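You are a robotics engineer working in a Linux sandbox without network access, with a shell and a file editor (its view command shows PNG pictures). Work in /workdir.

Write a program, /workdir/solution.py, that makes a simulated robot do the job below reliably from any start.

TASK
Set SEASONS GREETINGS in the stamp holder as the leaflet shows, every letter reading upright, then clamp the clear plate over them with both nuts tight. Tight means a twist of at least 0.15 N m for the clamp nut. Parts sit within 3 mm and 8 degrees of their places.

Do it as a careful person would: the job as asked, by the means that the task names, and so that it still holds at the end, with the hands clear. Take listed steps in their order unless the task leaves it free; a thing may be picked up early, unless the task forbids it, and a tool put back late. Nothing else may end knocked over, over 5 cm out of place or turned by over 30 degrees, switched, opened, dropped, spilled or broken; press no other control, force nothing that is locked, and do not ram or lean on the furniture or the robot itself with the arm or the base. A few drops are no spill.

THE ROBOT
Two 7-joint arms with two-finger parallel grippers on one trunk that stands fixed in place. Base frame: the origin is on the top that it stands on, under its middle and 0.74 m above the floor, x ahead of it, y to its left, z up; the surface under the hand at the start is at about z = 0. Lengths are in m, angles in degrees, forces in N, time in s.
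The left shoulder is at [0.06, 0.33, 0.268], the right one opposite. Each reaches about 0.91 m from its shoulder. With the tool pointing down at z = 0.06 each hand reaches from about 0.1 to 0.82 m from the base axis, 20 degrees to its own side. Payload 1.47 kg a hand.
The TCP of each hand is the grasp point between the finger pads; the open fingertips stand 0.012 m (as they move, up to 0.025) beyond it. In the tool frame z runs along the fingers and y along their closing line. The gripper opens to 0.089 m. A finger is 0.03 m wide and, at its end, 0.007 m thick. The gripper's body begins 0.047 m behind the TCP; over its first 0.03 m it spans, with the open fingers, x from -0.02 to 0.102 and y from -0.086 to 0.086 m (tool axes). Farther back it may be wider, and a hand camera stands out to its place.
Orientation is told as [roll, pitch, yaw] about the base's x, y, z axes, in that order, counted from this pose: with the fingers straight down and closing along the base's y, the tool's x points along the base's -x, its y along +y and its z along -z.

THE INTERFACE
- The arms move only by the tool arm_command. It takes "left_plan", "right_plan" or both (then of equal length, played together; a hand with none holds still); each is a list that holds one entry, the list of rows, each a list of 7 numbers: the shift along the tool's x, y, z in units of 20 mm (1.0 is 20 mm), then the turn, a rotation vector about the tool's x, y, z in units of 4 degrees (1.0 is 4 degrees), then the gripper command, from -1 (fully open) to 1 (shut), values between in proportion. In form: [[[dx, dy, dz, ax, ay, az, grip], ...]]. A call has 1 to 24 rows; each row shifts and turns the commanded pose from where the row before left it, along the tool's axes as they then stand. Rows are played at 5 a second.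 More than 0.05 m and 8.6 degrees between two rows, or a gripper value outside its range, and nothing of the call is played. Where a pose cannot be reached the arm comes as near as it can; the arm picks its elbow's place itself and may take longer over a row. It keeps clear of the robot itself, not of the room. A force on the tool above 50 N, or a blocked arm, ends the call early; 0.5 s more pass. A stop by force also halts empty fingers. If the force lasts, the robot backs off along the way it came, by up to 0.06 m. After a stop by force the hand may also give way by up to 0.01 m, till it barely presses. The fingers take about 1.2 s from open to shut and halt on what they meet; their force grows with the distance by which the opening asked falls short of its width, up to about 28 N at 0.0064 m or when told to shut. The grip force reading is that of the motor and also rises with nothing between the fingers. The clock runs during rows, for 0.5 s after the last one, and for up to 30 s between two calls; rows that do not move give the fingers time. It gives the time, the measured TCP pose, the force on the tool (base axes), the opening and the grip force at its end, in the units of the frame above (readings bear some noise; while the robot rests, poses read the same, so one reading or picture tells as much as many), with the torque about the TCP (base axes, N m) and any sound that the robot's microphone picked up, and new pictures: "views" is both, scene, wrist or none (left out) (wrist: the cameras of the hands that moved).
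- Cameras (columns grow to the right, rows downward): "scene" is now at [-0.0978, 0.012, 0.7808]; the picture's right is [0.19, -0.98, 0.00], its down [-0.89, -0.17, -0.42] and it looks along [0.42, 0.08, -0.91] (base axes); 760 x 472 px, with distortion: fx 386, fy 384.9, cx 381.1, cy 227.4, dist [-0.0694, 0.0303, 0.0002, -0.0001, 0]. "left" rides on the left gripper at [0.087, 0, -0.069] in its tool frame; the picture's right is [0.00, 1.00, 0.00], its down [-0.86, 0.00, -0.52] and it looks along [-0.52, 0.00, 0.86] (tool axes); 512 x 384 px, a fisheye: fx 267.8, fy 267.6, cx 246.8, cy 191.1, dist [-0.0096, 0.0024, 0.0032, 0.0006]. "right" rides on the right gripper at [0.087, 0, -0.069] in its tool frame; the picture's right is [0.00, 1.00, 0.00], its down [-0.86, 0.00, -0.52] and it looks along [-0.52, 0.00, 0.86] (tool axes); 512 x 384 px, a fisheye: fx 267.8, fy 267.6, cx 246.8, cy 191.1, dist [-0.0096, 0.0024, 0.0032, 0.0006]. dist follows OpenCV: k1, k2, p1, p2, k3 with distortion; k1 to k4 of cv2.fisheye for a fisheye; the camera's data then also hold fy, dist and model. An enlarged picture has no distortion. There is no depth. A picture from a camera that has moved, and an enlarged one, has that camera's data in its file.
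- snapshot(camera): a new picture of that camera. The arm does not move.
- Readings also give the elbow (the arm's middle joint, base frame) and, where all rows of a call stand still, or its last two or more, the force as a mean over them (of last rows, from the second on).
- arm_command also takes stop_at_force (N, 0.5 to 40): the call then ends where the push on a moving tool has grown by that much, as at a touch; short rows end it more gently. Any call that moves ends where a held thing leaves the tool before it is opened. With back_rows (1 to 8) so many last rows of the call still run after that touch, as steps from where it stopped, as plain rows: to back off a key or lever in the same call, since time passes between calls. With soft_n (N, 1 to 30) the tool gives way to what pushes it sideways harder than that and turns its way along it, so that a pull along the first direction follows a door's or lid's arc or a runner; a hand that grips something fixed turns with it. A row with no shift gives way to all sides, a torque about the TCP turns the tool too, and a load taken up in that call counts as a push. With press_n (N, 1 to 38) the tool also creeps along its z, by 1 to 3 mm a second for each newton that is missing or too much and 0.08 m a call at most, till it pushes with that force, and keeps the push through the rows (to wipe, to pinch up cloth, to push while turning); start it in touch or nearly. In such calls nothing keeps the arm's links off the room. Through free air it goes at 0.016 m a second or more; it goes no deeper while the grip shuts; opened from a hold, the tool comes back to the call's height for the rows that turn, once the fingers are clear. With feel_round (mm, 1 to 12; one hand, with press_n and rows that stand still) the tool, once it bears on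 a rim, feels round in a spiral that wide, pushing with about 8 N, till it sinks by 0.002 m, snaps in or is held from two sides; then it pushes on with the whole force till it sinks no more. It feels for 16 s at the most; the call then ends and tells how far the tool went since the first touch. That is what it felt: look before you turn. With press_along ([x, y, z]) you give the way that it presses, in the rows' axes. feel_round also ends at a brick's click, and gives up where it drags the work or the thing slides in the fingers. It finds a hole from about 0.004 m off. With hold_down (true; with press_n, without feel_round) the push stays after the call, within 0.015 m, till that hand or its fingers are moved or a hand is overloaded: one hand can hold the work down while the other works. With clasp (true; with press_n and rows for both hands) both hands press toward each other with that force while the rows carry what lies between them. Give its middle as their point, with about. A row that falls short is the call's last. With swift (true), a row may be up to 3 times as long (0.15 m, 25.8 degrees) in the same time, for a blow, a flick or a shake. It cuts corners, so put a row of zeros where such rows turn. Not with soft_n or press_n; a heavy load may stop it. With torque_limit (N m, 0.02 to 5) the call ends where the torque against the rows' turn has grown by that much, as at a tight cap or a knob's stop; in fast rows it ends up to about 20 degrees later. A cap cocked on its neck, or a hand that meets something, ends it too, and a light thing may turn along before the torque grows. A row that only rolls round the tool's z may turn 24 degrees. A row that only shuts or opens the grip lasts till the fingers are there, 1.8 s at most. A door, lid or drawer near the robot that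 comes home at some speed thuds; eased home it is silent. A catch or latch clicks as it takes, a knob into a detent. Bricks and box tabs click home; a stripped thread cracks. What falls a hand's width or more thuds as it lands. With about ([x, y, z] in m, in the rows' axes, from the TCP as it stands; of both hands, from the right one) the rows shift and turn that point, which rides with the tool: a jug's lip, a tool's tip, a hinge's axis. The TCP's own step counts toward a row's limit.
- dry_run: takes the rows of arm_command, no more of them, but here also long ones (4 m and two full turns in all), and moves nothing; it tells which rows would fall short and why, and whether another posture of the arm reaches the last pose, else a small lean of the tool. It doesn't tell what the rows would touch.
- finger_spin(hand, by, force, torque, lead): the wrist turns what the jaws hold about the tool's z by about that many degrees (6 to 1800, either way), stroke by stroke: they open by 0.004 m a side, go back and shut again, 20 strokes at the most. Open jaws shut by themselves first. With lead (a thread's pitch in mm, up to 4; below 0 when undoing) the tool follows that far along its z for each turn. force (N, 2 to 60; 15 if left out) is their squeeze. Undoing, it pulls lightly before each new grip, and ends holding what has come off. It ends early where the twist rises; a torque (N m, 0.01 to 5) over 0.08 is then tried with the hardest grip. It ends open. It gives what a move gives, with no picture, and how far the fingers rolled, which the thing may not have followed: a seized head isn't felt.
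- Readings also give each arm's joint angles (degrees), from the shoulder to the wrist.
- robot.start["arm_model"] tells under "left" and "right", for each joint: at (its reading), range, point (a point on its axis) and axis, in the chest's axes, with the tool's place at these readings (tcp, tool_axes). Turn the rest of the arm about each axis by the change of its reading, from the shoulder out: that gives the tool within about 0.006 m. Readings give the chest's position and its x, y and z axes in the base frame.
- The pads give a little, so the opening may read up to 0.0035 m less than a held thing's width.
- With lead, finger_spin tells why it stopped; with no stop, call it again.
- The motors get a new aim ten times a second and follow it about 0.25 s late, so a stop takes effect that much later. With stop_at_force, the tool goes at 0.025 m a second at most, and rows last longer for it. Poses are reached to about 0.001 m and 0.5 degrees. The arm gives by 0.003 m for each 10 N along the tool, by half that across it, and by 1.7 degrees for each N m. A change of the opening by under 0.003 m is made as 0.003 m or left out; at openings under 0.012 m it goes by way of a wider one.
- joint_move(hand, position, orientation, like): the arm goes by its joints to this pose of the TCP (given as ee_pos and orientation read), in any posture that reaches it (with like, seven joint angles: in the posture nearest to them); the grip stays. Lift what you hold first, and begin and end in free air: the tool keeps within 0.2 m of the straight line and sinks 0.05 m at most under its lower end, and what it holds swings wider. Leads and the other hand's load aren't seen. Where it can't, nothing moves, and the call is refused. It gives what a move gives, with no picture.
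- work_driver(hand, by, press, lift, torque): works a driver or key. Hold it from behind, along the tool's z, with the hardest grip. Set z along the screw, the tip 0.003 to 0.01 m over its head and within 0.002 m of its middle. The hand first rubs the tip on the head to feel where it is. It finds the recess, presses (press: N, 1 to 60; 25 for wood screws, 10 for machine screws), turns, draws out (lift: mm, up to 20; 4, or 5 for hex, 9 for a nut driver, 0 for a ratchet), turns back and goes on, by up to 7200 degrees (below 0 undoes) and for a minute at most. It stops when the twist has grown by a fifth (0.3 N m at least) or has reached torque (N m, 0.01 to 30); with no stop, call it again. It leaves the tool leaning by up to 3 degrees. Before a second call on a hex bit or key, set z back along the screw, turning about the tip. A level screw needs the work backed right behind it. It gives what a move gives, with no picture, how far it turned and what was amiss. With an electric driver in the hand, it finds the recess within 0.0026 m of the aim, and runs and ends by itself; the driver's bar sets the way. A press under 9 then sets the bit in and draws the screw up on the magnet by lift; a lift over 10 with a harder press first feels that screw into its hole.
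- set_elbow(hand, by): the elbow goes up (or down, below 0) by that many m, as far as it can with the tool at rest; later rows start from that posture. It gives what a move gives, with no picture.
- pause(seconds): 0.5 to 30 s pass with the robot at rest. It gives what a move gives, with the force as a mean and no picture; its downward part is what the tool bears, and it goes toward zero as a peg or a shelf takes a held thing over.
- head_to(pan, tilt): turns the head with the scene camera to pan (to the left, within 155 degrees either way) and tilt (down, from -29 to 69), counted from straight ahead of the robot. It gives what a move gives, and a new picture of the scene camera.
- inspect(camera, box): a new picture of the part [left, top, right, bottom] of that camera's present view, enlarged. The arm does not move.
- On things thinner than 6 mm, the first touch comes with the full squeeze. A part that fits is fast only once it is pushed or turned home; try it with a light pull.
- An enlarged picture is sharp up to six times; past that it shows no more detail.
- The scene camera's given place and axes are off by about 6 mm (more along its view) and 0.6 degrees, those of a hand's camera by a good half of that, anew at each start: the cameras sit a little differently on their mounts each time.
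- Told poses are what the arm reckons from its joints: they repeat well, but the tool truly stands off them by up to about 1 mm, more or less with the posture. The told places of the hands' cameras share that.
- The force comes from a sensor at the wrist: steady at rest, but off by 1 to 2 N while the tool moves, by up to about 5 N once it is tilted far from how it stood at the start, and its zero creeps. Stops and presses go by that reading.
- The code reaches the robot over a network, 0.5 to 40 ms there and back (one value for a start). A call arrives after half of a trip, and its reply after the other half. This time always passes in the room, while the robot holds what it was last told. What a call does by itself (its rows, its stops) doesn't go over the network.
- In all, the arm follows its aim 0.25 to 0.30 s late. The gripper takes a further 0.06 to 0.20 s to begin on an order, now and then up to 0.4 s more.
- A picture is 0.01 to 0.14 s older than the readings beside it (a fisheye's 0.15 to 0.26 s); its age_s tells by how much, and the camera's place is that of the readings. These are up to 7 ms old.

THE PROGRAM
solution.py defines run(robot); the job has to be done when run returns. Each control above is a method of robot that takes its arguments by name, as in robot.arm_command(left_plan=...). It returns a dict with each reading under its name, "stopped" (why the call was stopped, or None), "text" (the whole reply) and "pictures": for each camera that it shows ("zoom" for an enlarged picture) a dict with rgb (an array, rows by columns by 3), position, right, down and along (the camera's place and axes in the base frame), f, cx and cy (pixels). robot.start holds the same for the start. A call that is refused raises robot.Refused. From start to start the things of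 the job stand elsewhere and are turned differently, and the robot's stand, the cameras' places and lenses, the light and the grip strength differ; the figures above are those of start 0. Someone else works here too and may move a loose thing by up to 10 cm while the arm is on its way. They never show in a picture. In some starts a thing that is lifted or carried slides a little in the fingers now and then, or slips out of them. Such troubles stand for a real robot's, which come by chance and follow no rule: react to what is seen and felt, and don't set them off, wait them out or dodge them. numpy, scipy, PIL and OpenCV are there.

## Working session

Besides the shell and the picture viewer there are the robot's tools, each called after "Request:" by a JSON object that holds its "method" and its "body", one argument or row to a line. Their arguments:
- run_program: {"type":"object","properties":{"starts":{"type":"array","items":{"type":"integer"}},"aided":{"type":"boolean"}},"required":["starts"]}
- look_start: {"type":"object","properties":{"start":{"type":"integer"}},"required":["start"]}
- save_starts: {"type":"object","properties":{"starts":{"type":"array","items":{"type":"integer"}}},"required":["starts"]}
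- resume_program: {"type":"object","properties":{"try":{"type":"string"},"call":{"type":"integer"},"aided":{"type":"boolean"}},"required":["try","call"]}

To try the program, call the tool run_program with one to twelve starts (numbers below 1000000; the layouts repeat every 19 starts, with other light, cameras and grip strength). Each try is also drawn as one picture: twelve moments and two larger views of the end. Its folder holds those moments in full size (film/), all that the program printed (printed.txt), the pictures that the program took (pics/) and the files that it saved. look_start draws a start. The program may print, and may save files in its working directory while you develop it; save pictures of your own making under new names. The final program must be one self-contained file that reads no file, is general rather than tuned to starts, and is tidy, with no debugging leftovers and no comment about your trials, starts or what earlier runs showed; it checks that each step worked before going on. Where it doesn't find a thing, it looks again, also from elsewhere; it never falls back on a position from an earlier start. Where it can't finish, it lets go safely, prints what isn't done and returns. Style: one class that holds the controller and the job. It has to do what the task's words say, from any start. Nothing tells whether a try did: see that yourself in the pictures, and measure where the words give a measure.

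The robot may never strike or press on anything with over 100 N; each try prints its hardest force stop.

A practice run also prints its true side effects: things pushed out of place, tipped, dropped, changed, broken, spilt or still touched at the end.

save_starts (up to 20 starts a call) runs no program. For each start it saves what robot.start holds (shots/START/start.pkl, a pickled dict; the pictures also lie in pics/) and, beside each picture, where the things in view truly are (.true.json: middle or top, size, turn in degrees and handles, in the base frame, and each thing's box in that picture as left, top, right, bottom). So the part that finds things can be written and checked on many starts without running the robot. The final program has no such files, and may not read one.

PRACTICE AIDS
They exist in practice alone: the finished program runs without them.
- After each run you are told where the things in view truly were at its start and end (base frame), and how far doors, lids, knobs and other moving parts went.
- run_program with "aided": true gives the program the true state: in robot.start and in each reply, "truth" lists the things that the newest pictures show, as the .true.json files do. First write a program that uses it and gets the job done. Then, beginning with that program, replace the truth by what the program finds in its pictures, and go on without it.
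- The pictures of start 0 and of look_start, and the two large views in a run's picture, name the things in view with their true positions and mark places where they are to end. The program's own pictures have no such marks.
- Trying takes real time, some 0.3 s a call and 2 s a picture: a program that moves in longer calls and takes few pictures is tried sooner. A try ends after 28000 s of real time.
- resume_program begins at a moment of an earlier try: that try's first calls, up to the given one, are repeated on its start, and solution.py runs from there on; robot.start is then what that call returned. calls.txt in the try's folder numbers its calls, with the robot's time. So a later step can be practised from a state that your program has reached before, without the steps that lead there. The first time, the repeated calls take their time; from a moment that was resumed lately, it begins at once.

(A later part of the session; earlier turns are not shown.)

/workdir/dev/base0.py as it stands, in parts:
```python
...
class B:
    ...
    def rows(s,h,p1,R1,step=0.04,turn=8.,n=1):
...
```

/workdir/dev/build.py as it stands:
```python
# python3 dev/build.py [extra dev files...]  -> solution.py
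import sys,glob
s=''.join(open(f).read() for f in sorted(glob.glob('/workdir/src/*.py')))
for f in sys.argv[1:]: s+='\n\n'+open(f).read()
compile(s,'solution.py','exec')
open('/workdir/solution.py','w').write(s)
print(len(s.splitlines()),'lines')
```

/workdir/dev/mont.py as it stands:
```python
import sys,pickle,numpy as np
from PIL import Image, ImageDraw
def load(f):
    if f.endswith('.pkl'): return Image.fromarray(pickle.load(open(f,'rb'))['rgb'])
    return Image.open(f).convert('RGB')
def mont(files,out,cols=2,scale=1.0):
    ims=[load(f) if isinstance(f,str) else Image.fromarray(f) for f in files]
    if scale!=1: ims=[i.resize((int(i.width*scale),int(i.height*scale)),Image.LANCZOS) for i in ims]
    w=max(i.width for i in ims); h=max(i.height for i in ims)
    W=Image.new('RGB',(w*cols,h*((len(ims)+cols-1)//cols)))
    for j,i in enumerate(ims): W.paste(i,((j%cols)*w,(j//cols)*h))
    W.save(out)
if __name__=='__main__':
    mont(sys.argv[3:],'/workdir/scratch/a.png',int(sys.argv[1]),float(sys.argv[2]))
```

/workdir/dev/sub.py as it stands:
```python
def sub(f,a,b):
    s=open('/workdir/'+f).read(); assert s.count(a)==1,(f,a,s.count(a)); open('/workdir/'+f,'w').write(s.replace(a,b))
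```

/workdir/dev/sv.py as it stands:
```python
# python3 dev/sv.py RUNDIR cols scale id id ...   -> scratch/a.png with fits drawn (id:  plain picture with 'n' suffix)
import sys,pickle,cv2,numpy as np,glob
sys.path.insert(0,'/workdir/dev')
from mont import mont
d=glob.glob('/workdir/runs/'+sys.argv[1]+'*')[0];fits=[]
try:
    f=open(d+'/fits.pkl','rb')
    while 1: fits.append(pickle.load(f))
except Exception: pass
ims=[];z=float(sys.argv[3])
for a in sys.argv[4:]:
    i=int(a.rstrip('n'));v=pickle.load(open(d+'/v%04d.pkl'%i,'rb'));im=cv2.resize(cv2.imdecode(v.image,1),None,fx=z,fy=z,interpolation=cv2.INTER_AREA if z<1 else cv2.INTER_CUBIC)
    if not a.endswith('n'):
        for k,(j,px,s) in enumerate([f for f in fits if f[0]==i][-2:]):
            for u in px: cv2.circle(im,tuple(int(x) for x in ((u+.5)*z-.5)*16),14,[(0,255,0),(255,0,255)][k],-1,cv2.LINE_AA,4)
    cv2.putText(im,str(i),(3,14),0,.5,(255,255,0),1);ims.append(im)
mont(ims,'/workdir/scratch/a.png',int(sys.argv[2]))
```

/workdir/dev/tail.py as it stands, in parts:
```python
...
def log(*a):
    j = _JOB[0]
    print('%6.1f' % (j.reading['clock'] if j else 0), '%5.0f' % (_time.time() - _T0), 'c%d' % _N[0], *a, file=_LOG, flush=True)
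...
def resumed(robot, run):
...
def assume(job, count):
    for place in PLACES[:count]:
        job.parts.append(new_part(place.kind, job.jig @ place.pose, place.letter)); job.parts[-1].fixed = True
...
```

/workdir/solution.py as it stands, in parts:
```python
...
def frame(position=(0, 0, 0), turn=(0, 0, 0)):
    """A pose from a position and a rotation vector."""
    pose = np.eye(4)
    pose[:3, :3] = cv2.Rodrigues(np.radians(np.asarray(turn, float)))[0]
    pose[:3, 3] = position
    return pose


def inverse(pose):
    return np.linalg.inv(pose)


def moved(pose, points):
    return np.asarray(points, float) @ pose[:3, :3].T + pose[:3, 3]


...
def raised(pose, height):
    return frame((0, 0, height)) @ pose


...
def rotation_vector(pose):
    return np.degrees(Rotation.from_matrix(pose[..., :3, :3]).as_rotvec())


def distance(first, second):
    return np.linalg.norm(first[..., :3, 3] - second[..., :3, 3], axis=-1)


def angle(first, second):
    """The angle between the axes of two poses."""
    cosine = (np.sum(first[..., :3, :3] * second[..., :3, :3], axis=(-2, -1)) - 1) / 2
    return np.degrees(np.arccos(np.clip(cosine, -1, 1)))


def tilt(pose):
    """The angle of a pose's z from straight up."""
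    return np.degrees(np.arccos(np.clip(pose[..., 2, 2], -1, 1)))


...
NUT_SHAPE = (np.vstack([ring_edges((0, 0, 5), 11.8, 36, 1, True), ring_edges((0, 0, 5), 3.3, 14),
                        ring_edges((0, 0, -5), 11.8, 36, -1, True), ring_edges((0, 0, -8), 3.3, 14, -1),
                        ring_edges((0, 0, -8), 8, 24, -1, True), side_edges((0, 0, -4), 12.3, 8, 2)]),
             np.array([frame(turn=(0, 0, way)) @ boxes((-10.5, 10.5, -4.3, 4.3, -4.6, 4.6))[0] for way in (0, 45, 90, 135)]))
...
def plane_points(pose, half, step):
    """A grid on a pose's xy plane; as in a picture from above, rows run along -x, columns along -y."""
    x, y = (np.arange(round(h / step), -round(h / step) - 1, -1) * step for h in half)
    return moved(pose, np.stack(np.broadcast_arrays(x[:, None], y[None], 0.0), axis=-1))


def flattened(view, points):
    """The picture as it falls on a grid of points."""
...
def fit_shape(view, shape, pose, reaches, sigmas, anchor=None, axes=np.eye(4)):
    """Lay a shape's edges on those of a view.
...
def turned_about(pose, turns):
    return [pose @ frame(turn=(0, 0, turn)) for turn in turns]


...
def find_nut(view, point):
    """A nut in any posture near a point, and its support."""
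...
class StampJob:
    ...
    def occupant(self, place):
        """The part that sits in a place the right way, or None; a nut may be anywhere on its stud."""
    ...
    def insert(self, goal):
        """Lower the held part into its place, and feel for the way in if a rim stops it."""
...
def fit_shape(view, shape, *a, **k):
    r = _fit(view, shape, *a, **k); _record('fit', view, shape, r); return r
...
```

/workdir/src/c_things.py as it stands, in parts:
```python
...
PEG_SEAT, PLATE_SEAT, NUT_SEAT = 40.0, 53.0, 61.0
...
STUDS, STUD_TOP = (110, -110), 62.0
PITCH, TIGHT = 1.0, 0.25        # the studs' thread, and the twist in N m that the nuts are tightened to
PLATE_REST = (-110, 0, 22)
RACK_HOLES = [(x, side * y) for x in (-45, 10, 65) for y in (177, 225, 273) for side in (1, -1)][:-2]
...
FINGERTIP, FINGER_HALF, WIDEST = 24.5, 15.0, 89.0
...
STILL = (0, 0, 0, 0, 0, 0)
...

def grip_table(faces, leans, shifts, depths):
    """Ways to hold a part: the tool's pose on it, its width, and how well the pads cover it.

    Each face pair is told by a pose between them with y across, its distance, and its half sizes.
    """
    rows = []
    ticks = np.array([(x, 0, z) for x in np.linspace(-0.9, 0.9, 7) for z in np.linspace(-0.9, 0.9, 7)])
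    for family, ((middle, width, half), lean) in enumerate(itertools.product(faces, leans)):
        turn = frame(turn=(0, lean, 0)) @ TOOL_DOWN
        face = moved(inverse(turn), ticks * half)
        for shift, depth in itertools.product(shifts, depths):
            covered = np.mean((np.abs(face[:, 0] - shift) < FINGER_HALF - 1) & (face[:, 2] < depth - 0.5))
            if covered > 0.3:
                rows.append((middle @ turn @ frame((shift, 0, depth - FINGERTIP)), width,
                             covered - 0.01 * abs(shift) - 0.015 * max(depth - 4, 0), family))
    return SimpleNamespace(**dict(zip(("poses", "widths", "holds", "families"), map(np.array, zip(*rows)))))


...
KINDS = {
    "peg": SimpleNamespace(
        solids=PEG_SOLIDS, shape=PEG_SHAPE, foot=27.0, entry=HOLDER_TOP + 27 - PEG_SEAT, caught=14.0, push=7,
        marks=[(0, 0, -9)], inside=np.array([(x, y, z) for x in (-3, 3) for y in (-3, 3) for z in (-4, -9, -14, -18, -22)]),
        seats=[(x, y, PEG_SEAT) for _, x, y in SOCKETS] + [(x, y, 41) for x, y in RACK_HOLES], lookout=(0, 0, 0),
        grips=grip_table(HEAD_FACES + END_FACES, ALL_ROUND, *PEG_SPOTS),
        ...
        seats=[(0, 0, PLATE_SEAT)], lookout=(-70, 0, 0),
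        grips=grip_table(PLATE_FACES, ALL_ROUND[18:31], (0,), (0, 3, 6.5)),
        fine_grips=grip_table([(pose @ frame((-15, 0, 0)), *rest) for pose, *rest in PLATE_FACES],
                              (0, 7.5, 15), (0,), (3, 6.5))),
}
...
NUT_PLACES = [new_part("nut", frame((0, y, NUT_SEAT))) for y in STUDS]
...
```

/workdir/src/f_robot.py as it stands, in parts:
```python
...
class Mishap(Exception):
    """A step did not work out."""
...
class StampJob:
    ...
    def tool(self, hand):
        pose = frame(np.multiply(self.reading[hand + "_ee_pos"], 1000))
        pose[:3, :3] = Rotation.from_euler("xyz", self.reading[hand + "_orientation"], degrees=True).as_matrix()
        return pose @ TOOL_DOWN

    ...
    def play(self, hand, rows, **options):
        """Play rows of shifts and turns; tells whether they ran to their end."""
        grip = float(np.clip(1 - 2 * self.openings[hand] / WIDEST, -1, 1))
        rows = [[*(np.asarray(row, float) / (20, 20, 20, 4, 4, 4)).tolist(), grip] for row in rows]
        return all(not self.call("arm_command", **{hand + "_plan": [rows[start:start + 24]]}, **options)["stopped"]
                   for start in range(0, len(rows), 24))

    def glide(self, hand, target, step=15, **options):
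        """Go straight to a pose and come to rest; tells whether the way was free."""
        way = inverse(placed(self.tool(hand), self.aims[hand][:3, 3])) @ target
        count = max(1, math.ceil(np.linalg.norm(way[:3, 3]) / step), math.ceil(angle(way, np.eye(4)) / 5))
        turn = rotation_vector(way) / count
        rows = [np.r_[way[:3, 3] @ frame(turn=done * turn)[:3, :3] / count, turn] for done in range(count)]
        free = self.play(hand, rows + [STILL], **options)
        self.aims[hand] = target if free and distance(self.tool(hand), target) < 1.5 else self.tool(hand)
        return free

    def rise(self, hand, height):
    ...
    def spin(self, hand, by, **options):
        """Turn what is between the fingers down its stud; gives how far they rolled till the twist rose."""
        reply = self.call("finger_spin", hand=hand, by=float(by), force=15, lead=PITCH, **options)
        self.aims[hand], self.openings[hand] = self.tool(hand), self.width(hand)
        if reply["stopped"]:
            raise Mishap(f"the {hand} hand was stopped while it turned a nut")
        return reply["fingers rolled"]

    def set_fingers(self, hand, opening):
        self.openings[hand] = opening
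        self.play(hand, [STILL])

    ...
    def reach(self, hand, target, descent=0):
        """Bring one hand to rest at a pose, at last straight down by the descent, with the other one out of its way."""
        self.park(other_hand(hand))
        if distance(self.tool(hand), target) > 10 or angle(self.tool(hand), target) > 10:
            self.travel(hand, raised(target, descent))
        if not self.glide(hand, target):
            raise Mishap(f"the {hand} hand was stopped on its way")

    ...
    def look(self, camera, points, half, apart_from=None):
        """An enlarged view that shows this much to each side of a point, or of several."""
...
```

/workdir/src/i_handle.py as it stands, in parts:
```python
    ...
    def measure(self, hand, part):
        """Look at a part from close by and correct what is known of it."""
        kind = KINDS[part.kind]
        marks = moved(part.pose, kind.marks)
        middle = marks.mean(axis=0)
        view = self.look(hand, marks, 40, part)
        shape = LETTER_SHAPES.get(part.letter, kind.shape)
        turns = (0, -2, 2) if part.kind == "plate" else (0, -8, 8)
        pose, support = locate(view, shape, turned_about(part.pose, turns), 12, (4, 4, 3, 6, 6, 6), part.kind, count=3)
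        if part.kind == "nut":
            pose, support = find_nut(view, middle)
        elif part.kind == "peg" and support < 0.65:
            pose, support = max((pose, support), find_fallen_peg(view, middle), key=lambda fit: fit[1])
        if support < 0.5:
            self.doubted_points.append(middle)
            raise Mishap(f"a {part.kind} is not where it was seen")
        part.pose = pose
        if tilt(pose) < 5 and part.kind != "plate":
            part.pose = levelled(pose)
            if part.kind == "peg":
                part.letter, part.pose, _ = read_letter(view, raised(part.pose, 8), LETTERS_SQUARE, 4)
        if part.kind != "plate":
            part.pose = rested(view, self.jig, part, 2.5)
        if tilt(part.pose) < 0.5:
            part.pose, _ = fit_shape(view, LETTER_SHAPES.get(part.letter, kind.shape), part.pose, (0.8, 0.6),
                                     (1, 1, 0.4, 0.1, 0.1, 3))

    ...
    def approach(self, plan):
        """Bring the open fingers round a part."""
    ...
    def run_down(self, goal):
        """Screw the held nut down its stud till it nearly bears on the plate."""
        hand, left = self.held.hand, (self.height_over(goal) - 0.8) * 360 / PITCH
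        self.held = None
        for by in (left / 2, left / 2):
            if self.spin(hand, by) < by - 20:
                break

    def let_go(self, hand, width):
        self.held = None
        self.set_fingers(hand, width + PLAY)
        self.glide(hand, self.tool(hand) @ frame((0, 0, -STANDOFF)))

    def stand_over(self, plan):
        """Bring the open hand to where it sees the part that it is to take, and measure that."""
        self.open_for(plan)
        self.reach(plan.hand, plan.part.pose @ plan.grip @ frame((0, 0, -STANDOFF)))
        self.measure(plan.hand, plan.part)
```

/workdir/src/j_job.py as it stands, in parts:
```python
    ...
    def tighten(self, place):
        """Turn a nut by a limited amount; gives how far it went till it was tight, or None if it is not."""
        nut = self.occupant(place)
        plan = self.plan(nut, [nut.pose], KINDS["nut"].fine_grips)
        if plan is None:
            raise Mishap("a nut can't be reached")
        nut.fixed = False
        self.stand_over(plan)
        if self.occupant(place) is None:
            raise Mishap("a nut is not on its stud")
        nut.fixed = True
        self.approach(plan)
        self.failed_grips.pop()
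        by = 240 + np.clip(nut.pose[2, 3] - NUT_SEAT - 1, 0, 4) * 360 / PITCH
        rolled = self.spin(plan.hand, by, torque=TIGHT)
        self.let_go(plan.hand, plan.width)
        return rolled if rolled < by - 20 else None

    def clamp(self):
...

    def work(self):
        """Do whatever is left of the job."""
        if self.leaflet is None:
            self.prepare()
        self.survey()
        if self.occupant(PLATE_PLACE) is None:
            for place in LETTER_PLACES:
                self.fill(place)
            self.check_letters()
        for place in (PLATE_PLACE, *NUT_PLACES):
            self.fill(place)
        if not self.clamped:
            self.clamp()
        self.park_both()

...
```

```bash
cd /workdir/runs/026_start0; grep "text fingers" log.txt | cut -c1-130 | tail -14; grep -n "v16\|v33\|v50\|v66" log.txt | cut -c1-160; cd /workdir; python3 dev/sv.py 026 3 0.8 16 33 50
```

```text
1016.4   931 c239   text fingers rolled: 1.0 | strokes: 2 | stopped: the twist at the wrist rose to the torque asked for
1043.9   969 c257   text fingers rolled: 10.0 | strokes: 2 | stopped: the twist at the wrist rose to the torque asked for
1078.3  1011 c276   text fingers rolled: 1.0 | strokes: 2 | stopped: the twist at the wrist rose to the torque asked for
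1099.3  1038 c295   text fingers rolled: 0.0 | strokes: 0 | stopped: the jaws are shut, and hold nothing
1128.8  1086 c313   text fingers rolled: 16.0 | strokes: 2 | stopped: the twist at the wrist rose to the torque asked for
1155.4  1123 c331   text fingers rolled: 16.0 | strokes: 2 | stopped: the twist at the wrist rose to the torque asked for
1183.9  1161 c349   text fingers rolled: 17.0 | strokes: 2 | stopped: the twist at the wrist rose to the torque asked for
1210.3  1198 c367   text fingers rolled: 17.0 | strokes: 2 | stopped: the twist at the wrist rose to the torque asked for
1237.9  1242 c385   text fingers rolled: 17.0 | strokes: 2 | stopped: the twist at the wrist rose to the torque asked for
1268.3  1289 c403   text fingers rolled: 17.0 | strokes: 2 | stopped: the twist at the wrist rose to the torque asked for
1295.2  1341 c421   text fingers rolled: 17.0 | strokes: 2 | stopped: the twist at the wrist rose to the torque asked for
1324.8  1408 c439   text fingers rolled: 20.0 | strokes: 2 | stopped: the twist at the wrist rose to the torque asked for
1352.3  1467 c457   text fingers rolled: 20.0 | strokes: 2 | stopped: the twist at the wrist rose to the torque asked for
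1381.7  1526 c475   text fingers rolled: 20.0 | strokes: 2 | stopped: the twist at the wrist rose to the torque asked for
22: 425.9    21 c16     locate v16 sup 0.88 [146.2  187.85  13.59] [-2.4 -2.9 74.3]
52: 440.6    47 c33     locate v33 sup 0.65 [146.22 188.33  11.77] [-0.9 -2.2 74. ]
82: 454.7    69 c50     locate v50 sup 0.88 [146.21 188.49  13.55] [-2.4 -3.  74. ]
97: 475.8    96 c66     locate v66 sup 0.82 [229.94  10.51  22.3 ] [  0.2   0.4 179.5]
98: 475.8    96 c66     fit v66 sup 0.82 [229.94  10.5   22.3 ] [  0.2   0.4 179.5]
260: 879.6   731 c165     locate v165 sup 0.91 [ 339.56 -100.31   61.6 ] [-0.7 -0.1 -8.5]
261: 879.6   731 c165     locate v165 sup 0.91 [ 339.61 -100.18   61.42] [-0.3  0.   0. ]
262: 879.6   731 c165     locate v165 sup 0.60 [ 339.59 -100.23   61.52] [179.6   0.   -0. ]
263: 879.6   732 c165     locate v165 sup 0.91 [ 339.55 -100.32   61.63] [-0.6 -0.1 -0.5]
264: 879.6   732 c165     fit v165 sup 0.89 [339.72 -99.98  61.09] [-0. -0.  0.]
```

View /workdir/scratch/a.png

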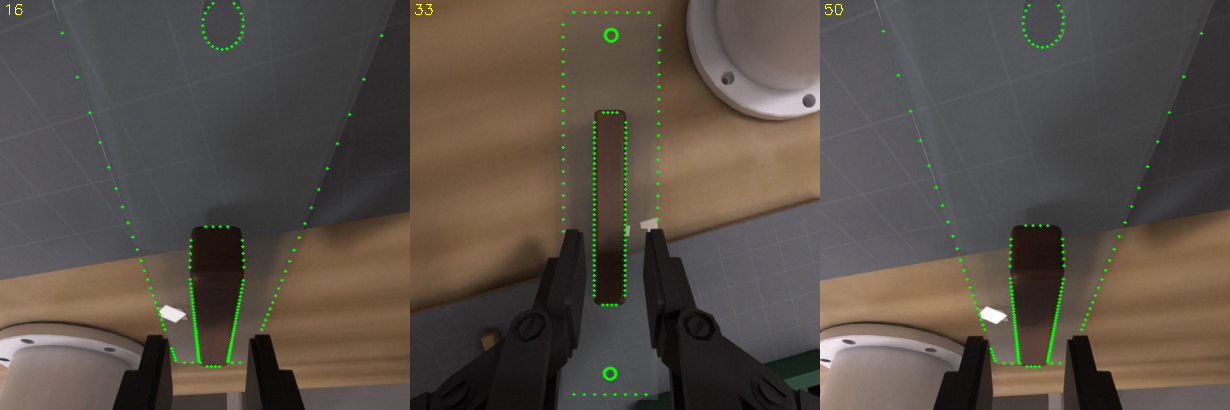

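```bash
cd /workdir/runs/026_start0; awk '$1>1078 && $1<1112' log.txt | cut -c1-200
```

```text
1078.3  1011 c276   stopped finger_spin the twist at the wrist rose to the torque asked for [[-0.1, -0.3, 1.0], [0.0, 0.0, 0.0]]
1078.3  1011 c276   text fingers rolled: 1.0 | strokes: 2 | stopped: the twist at the wrist rose to the torque asked for
1078.3  1011 c276 MISHAP in spin the right hand was stopped while it turned a nut
1078.3  1011 c276 RECOVER holds False
1079.6  1013 c277   glide right err [-0.3 -0.4  0.7] [ 0.  0. -0.] z 128.1 F [-0.1, 0.0, -0.1] w 37.5 
1082.2  1014 c278   travel right [ 300. -350.  440.] [ -4. -40.  -0. 115.   0. 104.  -5.]
1082.2  1021 c287 survey 
1087.0  1024 c289   travel right [340. 121. 128.] [ 57.  18.   1. 111.  -1.  51.  59.]
1088.0  1025 c290   glide right err [0.7 0.1 0.3] [ 0.4 -0.4  0. ] z 127.9 F [0.0, -0.4, -0.1] w 34.3 
1088.0  1026 c291     locate v291 sup 0.81 [341.03 120.19  62.06] [ -2.4   0.6 178.8]
1088.0  1026 c291     locate v291 sup 0.80 [340.79 120.2   61.74] [-0.2 -0.8 -0. ]
1088.0  1026 c291     locate v291 sup 0.58 [340.83 120.18  61.82] [180.   -0.    1.5]
1088.0  1026 c291     locate v291 sup 0.88 [340.85 120.18  61.81] [-0.8 -1.4 -1.5]
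1088.0  1026 c291     fit v291 sup 0.71 [340.29 120.23  61.04] [-0.  -0.  -0.1]
1088.0  1026 c291 measure nut None [340.29 120.23  61.04] [-0.  -0.  -0.1] tilt 0 
1095.9  1034 c293   glide right err [-0.4  1.3  4.4] [-0.   0.  24.3] z 108.9 F [-0.2, 0.0, -0.1] w 34.3 
1096.7  1035 c294   glide right err [-0.2  1.1 26.3] [-0.   0.  24.3] z 108.8 F [-0.2, -0.2, -0.1] w 34.3 
1099.3  1038 c295   stopped finger_spin the jaws are shut, and hold nothing [[0.0, -0.3, 0.9], [-0.2, -0.2, -0.3]]
1099.3  1038 c295   text fingers rolled: 0.0 | strokes: 0 | stopped: the jaws are shut, and hold nothing
1099.3  1038 c295 MISHAP in spin the right hand was stopped while it turned a nut
1099.3  1038 c295 RECOVER holds False
1100.5  1040 c296   glide right err [ -0.3  -0.2 -14.6] [-0.  0.  0.] z 139.2 F [-0.2, -0.3, -0.2] w 0.0 
1105.6  1047 c297   travel right [ 300. -350.  440.] [ -4. -40.   0. 115.  -0. 104.  -4.]
1105.6  1055 c306 survey 
1111.0  1059 c308   travel right [340. 120. 128.] [ 57.  18.   2. 111.  -1.  51.  59.]
```

```bash
cd /workdir; cat > /tmp/e2.py <<'EOF'
exec(open('dev/sub.py').read())
sub('src/f_robot.py','''        self.aims[hand] = target if free and distance(self.tool(hand), target) < 1.5 else self.tool(hand)
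        return free
''','''        self.aims[hand] = target if free and distance(self.tool(hand), target) < 1.5 else self.tool(hand)
        return free and distance(self.tool(hand), target) < 4 and angle(self.tool(hand), target) < 4
''')
sub('src/f_robot.py','''tells whether the way was free."""''','''tells whether the hand got there."""''')
sub('src/f_robot.py','''        """Turn what is between the fingers down its stud; gives how far they rolled till the twist rose."""''','''        """Turn the nut between the fingers down its stud; gives how far they rolled and whether it got tight."""''')
sub('src/f_robot.py','''        if reply["stopped"]:
            raise Mishap(f"the {hand} hand was stopped while it turned a nut")
        return reply["fingers rolled"]
''','''        if reply["stopped"] and "twist" not in reply["stopped"]:
            raise Mishap(f"a nut could not be turned: {reply['stopped']}")
        return reply["fingers rolled"], "torque asked for" in (reply["stopped"] or "")
''')
sub('src/i_handle.py','''if self.spin(hand, by) < by - 20:''','''if self.spin(hand, by)[0] < by - 20:''')
sub('src/i_handle.py','''            pose, support = find_nut(view, middle)
''','''            pose, support = find_nut(view, middle)
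            pose = min(turned_about(pose, range(0, 360, 3)), key=lambda turned: angle(turned, part.pose))
''')
sub('src/j_job.py','''        rolled = self.spin(plan.hand, by, torque=TIGHT)
        self.let_go(plan.hand, plan.width)
        return rolled if rolled < by - 20 else None
''','''        rolled, tight = self.spin(plan.hand, by, torque=TIGHT)
        self.let_go(plan.hand, plan.width)
        return rolled if tight else None
''')
sub('src/c_things.py','''def grip_table(faces, leans, shifts, depths):
    """Ways to hold a part: the tool's pose on it, its width, and how well the pads cover it.

    Each face pair is told by a pose between them with y across, its distance, and its half sizes.
    """''','''def grip_table(faces, leans, shifts, depths, lowest=-np.inf):
    """Ways to hold a part: the tool's pose on it, its width, and how well the pads cover it.

    Each face pair is told by a pose between them with y across, its distance, and its half sizes.
    The fingertips stay over the lowest height.
    """''')
sub('src/c_things.py','''            if covered > 0.3:
                rows.append((middle @ turn @ frame((shift, 0, depth - FINGERTIP)), width,
                             covered - 0.01 * abs(shift) - 0.015 * max(depth - 4, 0), family))
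''','''            tool = middle @ turn @ frame((shift, 0, depth - FINGERTIP))
            if covered > 0.3 and moved(tool, [(side * FINGER_HALF, 0, FINGERTIP) for side in (1, -1)])[:, 2].min() > lowest:
                rows.append((tool, width, covered - 0.01 * abs(shift) - 0.015 * max(depth - 4, 0), family))
''')
sub('src/c_things.py','''ALL_ROUND[18:31], (0,), (0, 3, 6.5)),''','''ALL_ROUND[18:31], (0,), (-3, 0, 3, 6.5), 3),''')
sub('src/c_things.py','''(0, 7.5, 15), (0,), (3, 6.5))),''','''(0, 7.5, 15), (0,), (3, 6.5), 3)),''')
EOF
python3 /tmp/e2.py
cat > dev/x8.py <<'EOF'
def run(robot):
    job = resumed(robot, '013'); assume(job, 19)
    job.let_go('right', 24.5)
    for place in NUT_PLACES[::-1]:
        nut = job.occupant(place)
        plan = job.plan(nut, [nut.pose], KINDS["nut"].fine_grips)
        job.stand_over(plan); job.approach(plan); h = plan.hand
        job.set_fingers(h, 0)
        t0 = job.tool(h)
        for d in [2] * 6 + [-2] * 6 + [-3] * 10:
            job.play(h, [(0, 0, 0, 0, 0, d), STILL, STILL])
            log('tw', h, d, 'ang %.1f' % rotation_vector(inverse(t0) @ job.tool(h))[2], job.reading[h + '_torque'], job.reading[h + '_finger_force'])
            if abs(job.reading[h + '_torque'][2]) > 0.5: break
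        job.aims[h] = job.tool(h)
        job.let_go(h, 24.5)
EOF
python3 dev/build.py dev/tail.py dev/x8.py; sed -n '486,490p' runs/026_start0/calls.txt; python3 - <<'EOF'
exec(open('/workdir/solution.py').read().split('# ---- development only')[0])
for k in ('grips','fine_grips'):
    t=getattr(KINDS['plate'],k); print(len(t.poses), sorted(set(np.round(180-tilt(t.poses)).tolist())), np.round(t.holds,2)[:20])
EOF
```

```text
1711 lines
486 922.1 s arm_command
487 937.5 s finger_spin
488 938.9 s arm_command
489 940.8 s joint_move
490 940.8 s inspect
50 [0.0, 8.0, 15.0, 22.0, 30.0, 37.0, 38.0] [0.31 0.33 0.45 0.31 0.45 0.31 0.45 0.59 0.35 0.49 0.63 0.43 0.57 0.7
 0.35 0.49 0.63 0.31 0.45 0.59]
8 [0.0, 8.0, 15.0] [0.57 0.7  0.63 0.59 0.57 0.7  0.63 0.59]
```

Request:
{"method": "resume_program", "body": {
  "try": "026_start0",
  "call": 487
}}

```text
start 0: the program ran to its end; ended at 1017 s after 67 calls; force stops 0; side effects: none; picture: runs/027_start0/film.png
truly, at the start (base frame, m): peg letter s middle [0.399, 0.128, 0.028], turned -3.0 degrees; peg letter e middle [0.293, 0.307, 0.028], turned 160.0 degrees; peg letter a middle [0.233, -0.286, 0.028], turned 174.0 degrees; peg letter s middle [0.405, 0.187, 0.032], turned -90.0 degrees; peg letter o middle [0.306, -0.309, 0.028], turned 4.0 degrees; peg letter n middle [0.442, -0.265, 0.028], turned 29.0 degrees; peg letter s middle [0.445, -0.21, 0.028], turned -90.0 degrees; peg letter g middle [0.231, 0.303, 0.028], turned -90.0 degrees; peg letter r middle [0.423, -0.043, 0.028], turned 175.0 degrees; peg letter e middle [0.374, -0.301, 0.028], turned -45.0 degrees; peg letter e middle [0.371, 0.329, 0.028], turned -65.0 degrees; peg letter t middle [0.405, 0.235, 0.032], turned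 -180.0 degrees; peg letter i middle [0.259, -0.03, 0.028], turned -91.0 degrees; peg letter n middle [0.441, 0.272, 0.028], turned 37.0 degrees; peg letter g middle [0.254, -0.151, 0.028], turned -65.0 degrees; peg letter s middle [0.28, -0.101, 0.028], turned -173.0 degrees
truly, at the end (base frame, m): peg letter s middle [0.361, 0.01, 0.03], turned -89.0 degrees; peg letter e middle [0.361, 0.05, 0.031], turned -90.0 degrees; peg letter a middle [0.361, 0.03, 0.031], turned -90.0 degrees; peg letter s middle [0.32, -0.07, 0.03], turned -90.0 degrees; peg letter o middle [0.361, -0.01, 0.031], turned 90.0 degrees; peg letter n middle [0.361, -0.03, 0.03], turned 90.0 degrees; peg letter s middle [0.361, 0.07, 0.031], turned -90.0 degrees; peg letter g middle [0.32, -0.05, 0.03], turned -90.0 degrees; peg letter r middle [0.319, 0.07, 0.031], turned -90.0 degrees; peg letter e middle [0.319, 0.03, 0.031], turned -90.0 degrees; peg letter e middle [0.319, 0.05, 0.031], turned -90.0 degrees; peg letter t middle [0.319, 0.01, 0.031], turned -89.0 degrees; peg letter i middle [0.319, -0.01, 0.03], turned -90.0 degrees; peg letter n middle [0.319, -0.03, 0.03], turned -90.0 degrees; peg letter g middle [0.319, 0.09, 0.031], turned -90.0 degrees; peg letter s middle [0.361, -0.05, 0.03], turned -89.0 degrees
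```

```bash
cd /workdir/runs/027_start0; grep " tw \|MISH" log.txt | cut -c1-100
```

```text
 949.1   759 c12 tw left 2 ang 1.7 [0.03, -0.07, 0.2] 27.9
 950.3   762 c13 tw left 2 ang 3.9 [-0.02, -0.06, 0.17] 27.9
 951.4   765 c14 tw left 2 ang 5.7 [0.0, -0.06, 0.19] 28.3
 952.6   768 c15 tw left 2 ang 8.0 [0.0, -0.06, 0.15] 28.0
 953.8   772 c16 tw left 2 ang 9.9 [0.02, -0.07, 0.11] 28.0
 955.0   775 c17 tw left 2 ang 11.9 [-0.02, -0.08, 0.13] 27.6
 956.1   779 c18 tw left -2 ang 10.7 [0.0, -0.09, -0.24] 27.9
 957.3   782 c19 tw left -2 ang 8.6 [0.0, -0.1, -0.14] 27.8
 958.5   785 c20 tw left -2 ang 6.6 [-0.01, -0.09, -0.12] 27.9
 959.6   787 c21 tw left -2 ang 4.4 [-0.02, -0.05, -0.13] 27.6
 960.8   790 c22 tw left -2 ang 2.5 [-0.05, -0.06, -0.1] 27.7
 962.0   793 c23 tw left -2 ang 0.4 [-0.02, -0.07, -0.09] 27.9
 963.1   796 c24 tw left -3 ang -2.5 [0.0, -0.05, -0.06] 27.6
 964.3   799 c25 tw left -3 ang -5.6 [0.01, -0.05, -0.02] 27.7
 965.5   802 c26 tw left -3 ang -8.7 [-0.03, -0.03, -0.11] 28.1
 966.7   805 c27 tw left -3 ang -11.7 [0.0, -0.07, -0.16] 28.1
 967.8   808 c28 tw left -3 ang -14.3 [0.01, -0.07, -0.23] 28.2
 969.0   812 c29 tw left -3 ang -17.3 [0.03, -0.05, -0.22] 28.2
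 970.2   815 c30 tw left -3 ang -20.3 [-0.01, -0.07, -0.19] 27.6
 971.4   818 c31 tw left -3 ang -23.4 [0.0, -0.08, -0.17] 28.4
 972.5   821 c32 tw left -3 ang -26.5 [0.0, -0.06, -0.19] 28.1
 973.7   825 c33 tw left -3 ang -29.5 [0.0, -0.05, -0.15] 27.5
 989.4   840 c43 tw right 2 ang 1.8 [0.07, 0.0, 0.1] 27.8
 990.5   844 c44 tw right 2 ang 3.7 [0.08, 0.0, 0.14] 27.9
 991.7   846 c45 tw right 2 ang 6.0 [0.03, 0.02, 0.1] 27.3
 992.9   849 c46 tw right 2 ang 7.9 [0.04, -0.03, 0.09] 28.5
 994.1   853 c47 tw right 2 ang 9.7 [0.08, -0.02, 0.11] 27.8
 995.2   855 c48 tw right 2 ang 12.0 [0.05, -0.02, 0.11] 28.1
 996.4   858 c49 tw right -2 ang 10.4 [0.06, -0.04, -0.09] 27.7
 997.6   861 c50 tw right -2 ang 8.4 [0.01, -0.05, -0.07] 28.0
 998.8   864 c51 tw right -2 ang 6.4 [0.04, -0.03, -0.05] 28.0
 999.9   867 c52 tw right -2 ang 4.4 [0.1, 0.0, -0.08] 27.9
1001.1   871 c53 tw right -2 ang 2.4 [0.06, 0.0, -0.11] 28.2
1002.3   874 c54 tw right -2 ang 0.3 [0.04, -0.03, -0.13] 28.3
1003.4   878 c55 tw right -3 ang -2.5 [0.03, 0.06, -0.12] 27.9
1004.6   882 c56 tw right -3 ang -5.6 [0.02, 0.0, -0.12] 28.0
1005.8   885 c57 tw right -3 ang -8.7 [0.05, -0.13, -0.09] 27.7
1007.0   888 c58 tw right -3 ang -11.5 [0.06, -0.01, -0.1] 28.1
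1008.1   891 c59 tw right -3 ang -14.5 [0.02, -0.07, -0.06] 28.1
1009.3   894 c60 tw right -3 ang -17.6 [0.09, 0.03, -0.12] 27.3
1010.5   897 c61 tw right -3 ang -20.8 [0.08, 0.0, -0.1] 28.1
1011.6   900 c62 tw right -3 ang -23.6 [0.04, -0.03, -0.07] 28.2
1012.8   903 c63 tw right -3 ang -26.6 [0.07, 0.02, -0.08] 27.7
1014.0   906 c64 tw right -3 ang -29.8 [0.04, -0.04, -0.08] 27.9
```

```bash
cd /workdir; cat > dev/x8.py <<'EOF'
def run(robot):
    job = resumed(robot, '013'); assume(job, 19)
    job.let_go('right', 24.5)
    place = NUT_PLACES[0]
    nut = job.occupant(place)
    plan = job.plan(nut, [nut.pose], KINDS["nut"].fine_grips)
    job.stand_over(plan); h = plan.hand; home = job.aims[h]
    def pic(name):
        job.glide(h, home); v = job.look(h, nut.pose[:3, 3], 16, nut); log('pic', name, v.id)
    pic('start')
    for d, lim in ((3, 0.15), (3, 0.25), (3, 0.35), (-3, 0.15), (3, 0.5)):
        job.approach(plan); job.set_fingers(h, 0); t0 = job.tool(h)
        job.play(h, [(0, 0, 0, 0, 0, d)] * 10, torque_limit=lim)
        log('tw', h, d, lim, 'ang %.1f' % rotation_vector(inverse(t0) @ job.tool(h))[2], job.reading[h + '_torque'], job.reading['stopped'])
        job.aims[h] = job.tool(h); job.let_go(h, 24.5); pic('after')
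    for tq in (0.25, 0.35, 0.5):
        job.approach(plan)
        job.spin(h, 240, torque=tq)
        job.let_go(h, 24.5); job.reach(h, home); pic('spin')
EOF
python3 dev/build.py dev/tail.py dev/x8.py
```

```text
1715 lines
```

Request:
{"method": "resume_program", "body": {
  "try": "026_start0",
  "call": 487
}}

```text
start 0: the program ran to its end; ended at 1073 s after 74 calls; force stops 0; side effects: none; picture: runs/028_start0/film.png
truly, at the start (base frame, m): peg letter s middle [0.399, 0.128, 0.028], turned -3.0 degrees; peg letter e middle [0.293, 0.307, 0.028], turned 160.0 degrees; peg letter a middle [0.233, -0.286, 0.028], turned 174.0 degrees; peg letter s middle [0.405, 0.187, 0.032], turned -90.0 degrees; peg letter o middle [0.306, -0.309, 0.028], turned 4.0 degrees; peg letter n middle [0.442, -0.265, 0.028], turned 29.0 degrees; peg letter s middle [0.445, -0.21, 0.028], turned -90.0 degrees; peg letter g middle [0.231, 0.303, 0.028], turned -90.0 degrees; peg letter r middle [0.423, -0.043, 0.028], turned 175.0 degrees; peg letter e middle [0.374, -0.301, 0.028], turned -45.0 degrees; peg letter e middle [0.371, 0.329, 0.028], turned -65.0 degrees; peg letter t middle [0.405, 0.235, 0.032], turned -180.0 degrees; peg letter i middle [0.259, -0.03, 0.028], turned -91.0 degrees; peg letter n middle [0.441, 0.272, 0.028], turned 37.0 degrees; peg letter g middle [0.254, -0.151, 0.028], turned -65.0 degrees; peg letter s middle [0.28, -0.101, 0.028], turned -173.0 degrees
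truly, at the end (base frame, m): peg letter s middle [0.361, 0.01, 0.03], turned -90.0 degrees; peg letter e middle [0.361, 0.05, 0.031], turned -90.0 degrees; peg letter a middle [0.361, 0.03, 0.031], turned -90.0 degrees; peg letter s middle [0.319, -0.07, 0.03], turned -90.0 degrees; peg letter o middle [0.361, -0.01, 0.031], turned 90.0 degrees; peg letter n middle [0.361, -0.03, 0.03], turned 90.0 degrees; peg letter s middle [0.361, 0.07, 0.031], turned -90.0 degrees; peg letter g middle [0.319, -0.05, 0.03], turned -90.0 degrees; peg letter r middle [0.32, 0.07, 0.031], turned -90.0 degrees; peg letter e middle [0.319, 0.03, 0.03], turned -90.0 degrees; peg letter e middle [0.319, 0.05, 0.03], turned -90.0 degrees; peg letter t middle [0.319, 0.01, 0.03], turned -90.0 degrees; peg letter i middle [0.319, -0.01, 0.03], turned -90.0 degrees; peg letter n middle [0.319, -0.03, 0.03], turned -90.0 degrees; peg letter g middle [0.32, 0.091, 0.031], turned -90.0 degrees; peg letter s middle [0.361, -0.05, 0.03], turned -89.0 degrees
```

```bash
cd /workdir/runs/028_start0; grep " tw \|MISH\| pic \|text" log.txt | cut -c1-200; cd /workdir; python3 dev/sv.py 028 5 0.5 $(grep " pic " runs/028_start0/log.txt | awk '{print $NF "n"}')
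```

```text
 939.3    33 c7 pic start 7
 945.0    40 c11 tw right 3 0.15 ang 5.0 [0.07, 0.04, -0.19] stopped in row 4 (right hand): the torque grew by the amount asked; the commanded pose is now the measured one
 948.5    44 c15 pic after 15
 954.1    51 c19 tw right 3 0.25 ang 7.6 [0.08, -0.02, -0.17] stopped in row 4 (right hand): the torque grew by the amount asked; the commanded pose is now the measured one
 957.6    55 c23 pic after 23
 965.4    68 c27 tw right 3 0.35 ang 29.6 [0.0, -0.04, 0.28] None
 970.1    72 c31 pic after 31
 975.7    79 c35 tw right -3 0.15 ang -3.8 [0.05, -0.02, 0.16] stopped in row 3 (right hand): the torque grew by the amount asked; the commanded pose is now the measured one
 979.2    83 c39 pic after 39
 986.5    94 c43 tw right 3 0.5 ang 29.5 [0.07, -0.03, 0.24] None
 991.0    99 c47 pic after 47
1006.2   121 c50   text fingers rolled: 1.0 | strokes: 2 | stopped: the twist at the wrist rose to the torque asked for
1010.9   125 c55 pic spin 55
1034.9   167 c58   text fingers rolled: 240.0 | strokes: 3
1041.4   174 c64 pic spin 64
1066.5   223 c67   text fingers rolled: 240.0 | strokes: 3
1073.3   229 c73 pic spin 73
```

View /workdir/scratch/a.png

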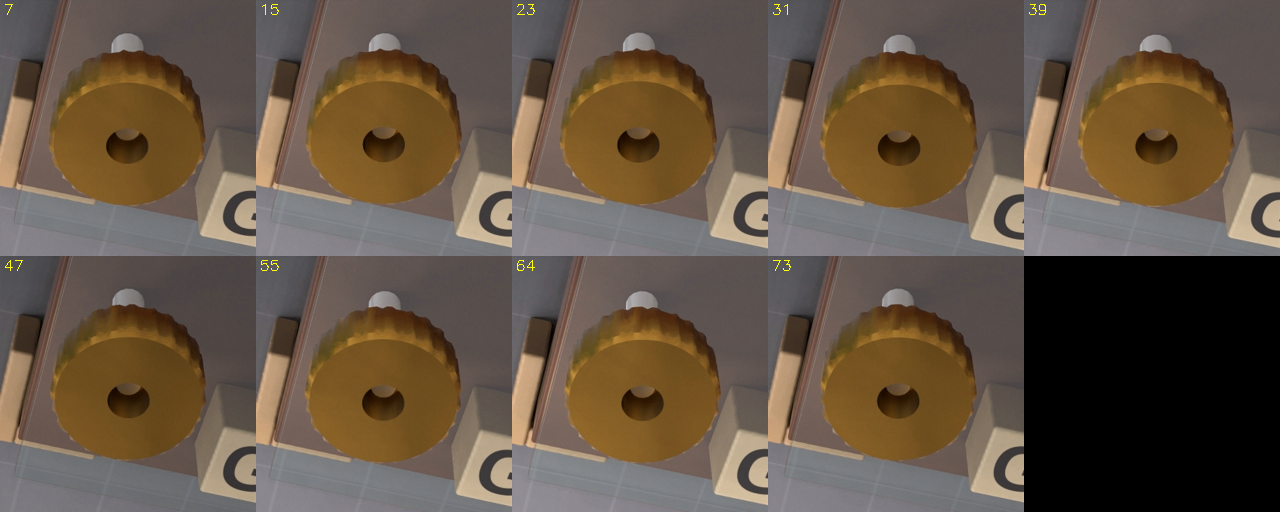

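```bash
cd /workdir; cat > /tmp/n1.py <<'EOF'
exec(open('/workdir/solution.py').read().split('# ---- development only')[0])
import pickle,sys
sys.path.insert(0,'/workdir/dev')
from mont import mont
ims=[]
for i in (7,15,23,31,39,47,55,64,73):
    v=pickle.load(open('runs/028_start0/v%04d.pkl'%i,'rb')); v.image=cv2.imdecode(v.image,1)[...,::-1].astype(np.float32)[...,::-1]
    v.blockers=v.blockers[:0]
    p=v.jig@NUT_PLACES[0].pose
    p,s=fit_shape(v,NUT_SHAPE,p,(2,1.2,0.8,0.5,0.4),(2,2,1,0.5,0.5,1))
    print(i,np.round(p[:3,3],2),round(s,2))
    g=flattened(v,plane_points(raised(p,5),(14,14),0.11)).mean(axis=2)
    g=cv2.GaussianBlur(g,(0,0),2); m=np.median(g[40:100,90:160])
    ims.append(cv2.cvtColor(np.clip(128+(g-m)*14,0,255).astype(np.uint8),cv2.COLOR_GRAY2BGR))
mont(ims,'scratch/a.png',5)
EOF
python3 /tmp/n1.py
```

```text
7 [339.96 120.56  61.22] 0.83
15 [340.09 120.5   61.14] 0.81
23 [340.24 120.71  61.24] 0.78
31 [340.06 120.1   61.8 ] 0.84
39 [339.68 119.68  60.98] 0.85
47 [340.03 120.39  60.74] 0.85
55 [339.49 120.41  61.03] 0.81
64 [339.82 119.93  61.14] 0.76
73 [340.06 120.22  61.22] 0.81
```

View /workdir/scratch/a.png

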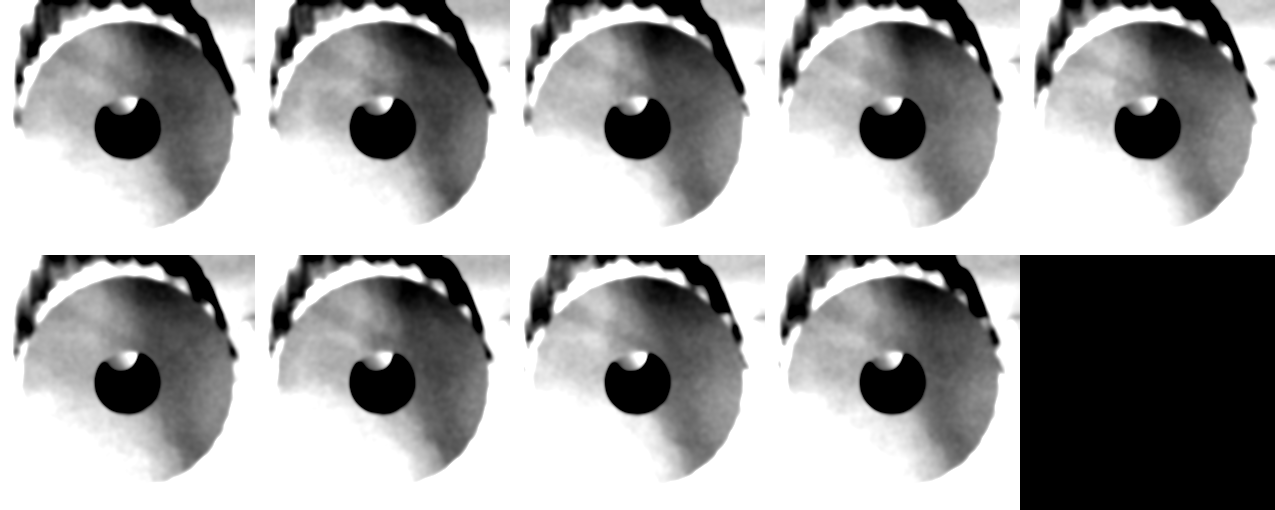

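```bash
cd /workdir; cat > /tmp/e3.py <<'EOF'
exec(open('dev/sub.py').read())
sub('src/f_robot.py','''gives how far they rolled and whether it got tight."""''','''gives how far they rolled till the twist rose."""''')
sub('src/f_robot.py','''        return reply["fingers rolled"], "torque asked for" in (reply["stopped"] or "")
''','''        return reply["fingers rolled"]
''')
sub('src/i_handle.py','''if self.spin(hand, by)[0] < by - 20:''','''if self.spin(hand, by) < by - 20:''')
sub('src/c_things.py','''PITCH, TIGHT = 1.0, 0.25        # the studs' thread, and the twist in N m that the nuts are tightened to
''','''PITCH = 1.0
FULL_TWIST, TEST_TWIST = 0.26, 0.2      # N m: what a nut is tightened with, and what it then has to withstand
''')
s=open('src/j_job.py').read()
a=s.index('        by = 240 +'); b=s.index('    def work(self):')
s=s[:a]+'''        self.set_fingers(plan.hand, 0)
        self.play(plan.hand, [(0, 0, 0, 0, 0, 3)] * 8, torque_limit=TEST_TWIST)
        was_tight = "torque" in (self.reading["stopped"] or "") and nut.pose[2, 3] < NUT_SEAT + 2.5
        self.spin(plan.hand, 180 + np.clip(nut.pose[2, 3] - NUT_SEAT - 1, 0, 4) * 360 / PITCH, torque=FULL_TWIST)
        self.let_go(plan.hand, plan.width)
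        return was_tight

    def clamp(self):
        """Tighten the nuts by turns, so that the plate stays level, till both are found tight."""
        before = False
        for place in NUT_PLACES * 7:
            was_tight = self.tighten(place)
            if before and was_tight:
                self.clamped = True
                return
            before = was_tight
        raise Mishap("the nuts do not get tight")

'''+s[b:]
s=s.replace('"""Turn a nut by a limited amount; gives how far it went till it was tight, or None if it is not."""','"""Try a nut with the test twist, then turn it on; tells whether it was tight already."""')
open('src/j_job.py','w').write(s)
EOF
python3 /tmp/e3.py; python3 dev/build.py dev/tail.py; for d in runs/006_start*; do echo $d $(stat -c %y $d/calls.txt | cut -c12-19) $(ls -tr $d | head -1) $(stat -c %y $d/$(ls -tr $d | head -1) | cut -c12-19); done; nproc; free -g | head -2; df -h /workdir | tail -1; du -sh runs
```

```text
1697 lines
runs/006_start1 00:00:00 film.png 00:00:00
runs/006_start14 00:00:00 film.png 00:00:00
runs/006_start15 00:00:00 film.png 00:00:00
runs/006_start17 00:00:00 film.png 00:00:00
runs/006_start18 00:00:00 film.png 00:00:00
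runs/006_start2 00:00:00 film.png 00:00:00
runs/006_start5 00:00:00 film.png 00:00:00
runs/006_start7 00:00:00 film.png 00:00:00
runs/006_start8 00:00:00 film.png 00:00:00
runs/006_start9 00:00:00 film.png 00:00:00
2
               total        used        free      shared  buff/cache   available
Mem:               3           0           3           0           0           3
/dev/vda        252G  2.4G   79G   3% /
881M	runs
```

```bash
cd /workdir; cat >> dev/tail.py <<'EOF'
ATTEMPTS = 8
log('begin', _time.strftime('%H:%M:%S'))
EOF
cat > dev/lg.sh <<'EOF'
#!/bin/bash
# dev/lg.sh RUNDIR-prefix  -> short digest
for d in /workdir/runs/$1*; do echo "== $(basename $d) $(head -1 $d/log.txt | awk '{print $NF}') end: $(tail -1 $d/log.txt | cut -c1-60)"; grep -E "MISHAP|aside|None$| survey |text" $d/log.txt | grep -v "fingers rolled" | awk '{k=$4 $5 $6 $7 $NF} k!=p{print} {p=k}' | cut -c1-${2:-170}; done
EOF
chmod +x dev/lg.sh; python3 dev/build.py dev/tail.py
```

```text
1699 lines
```

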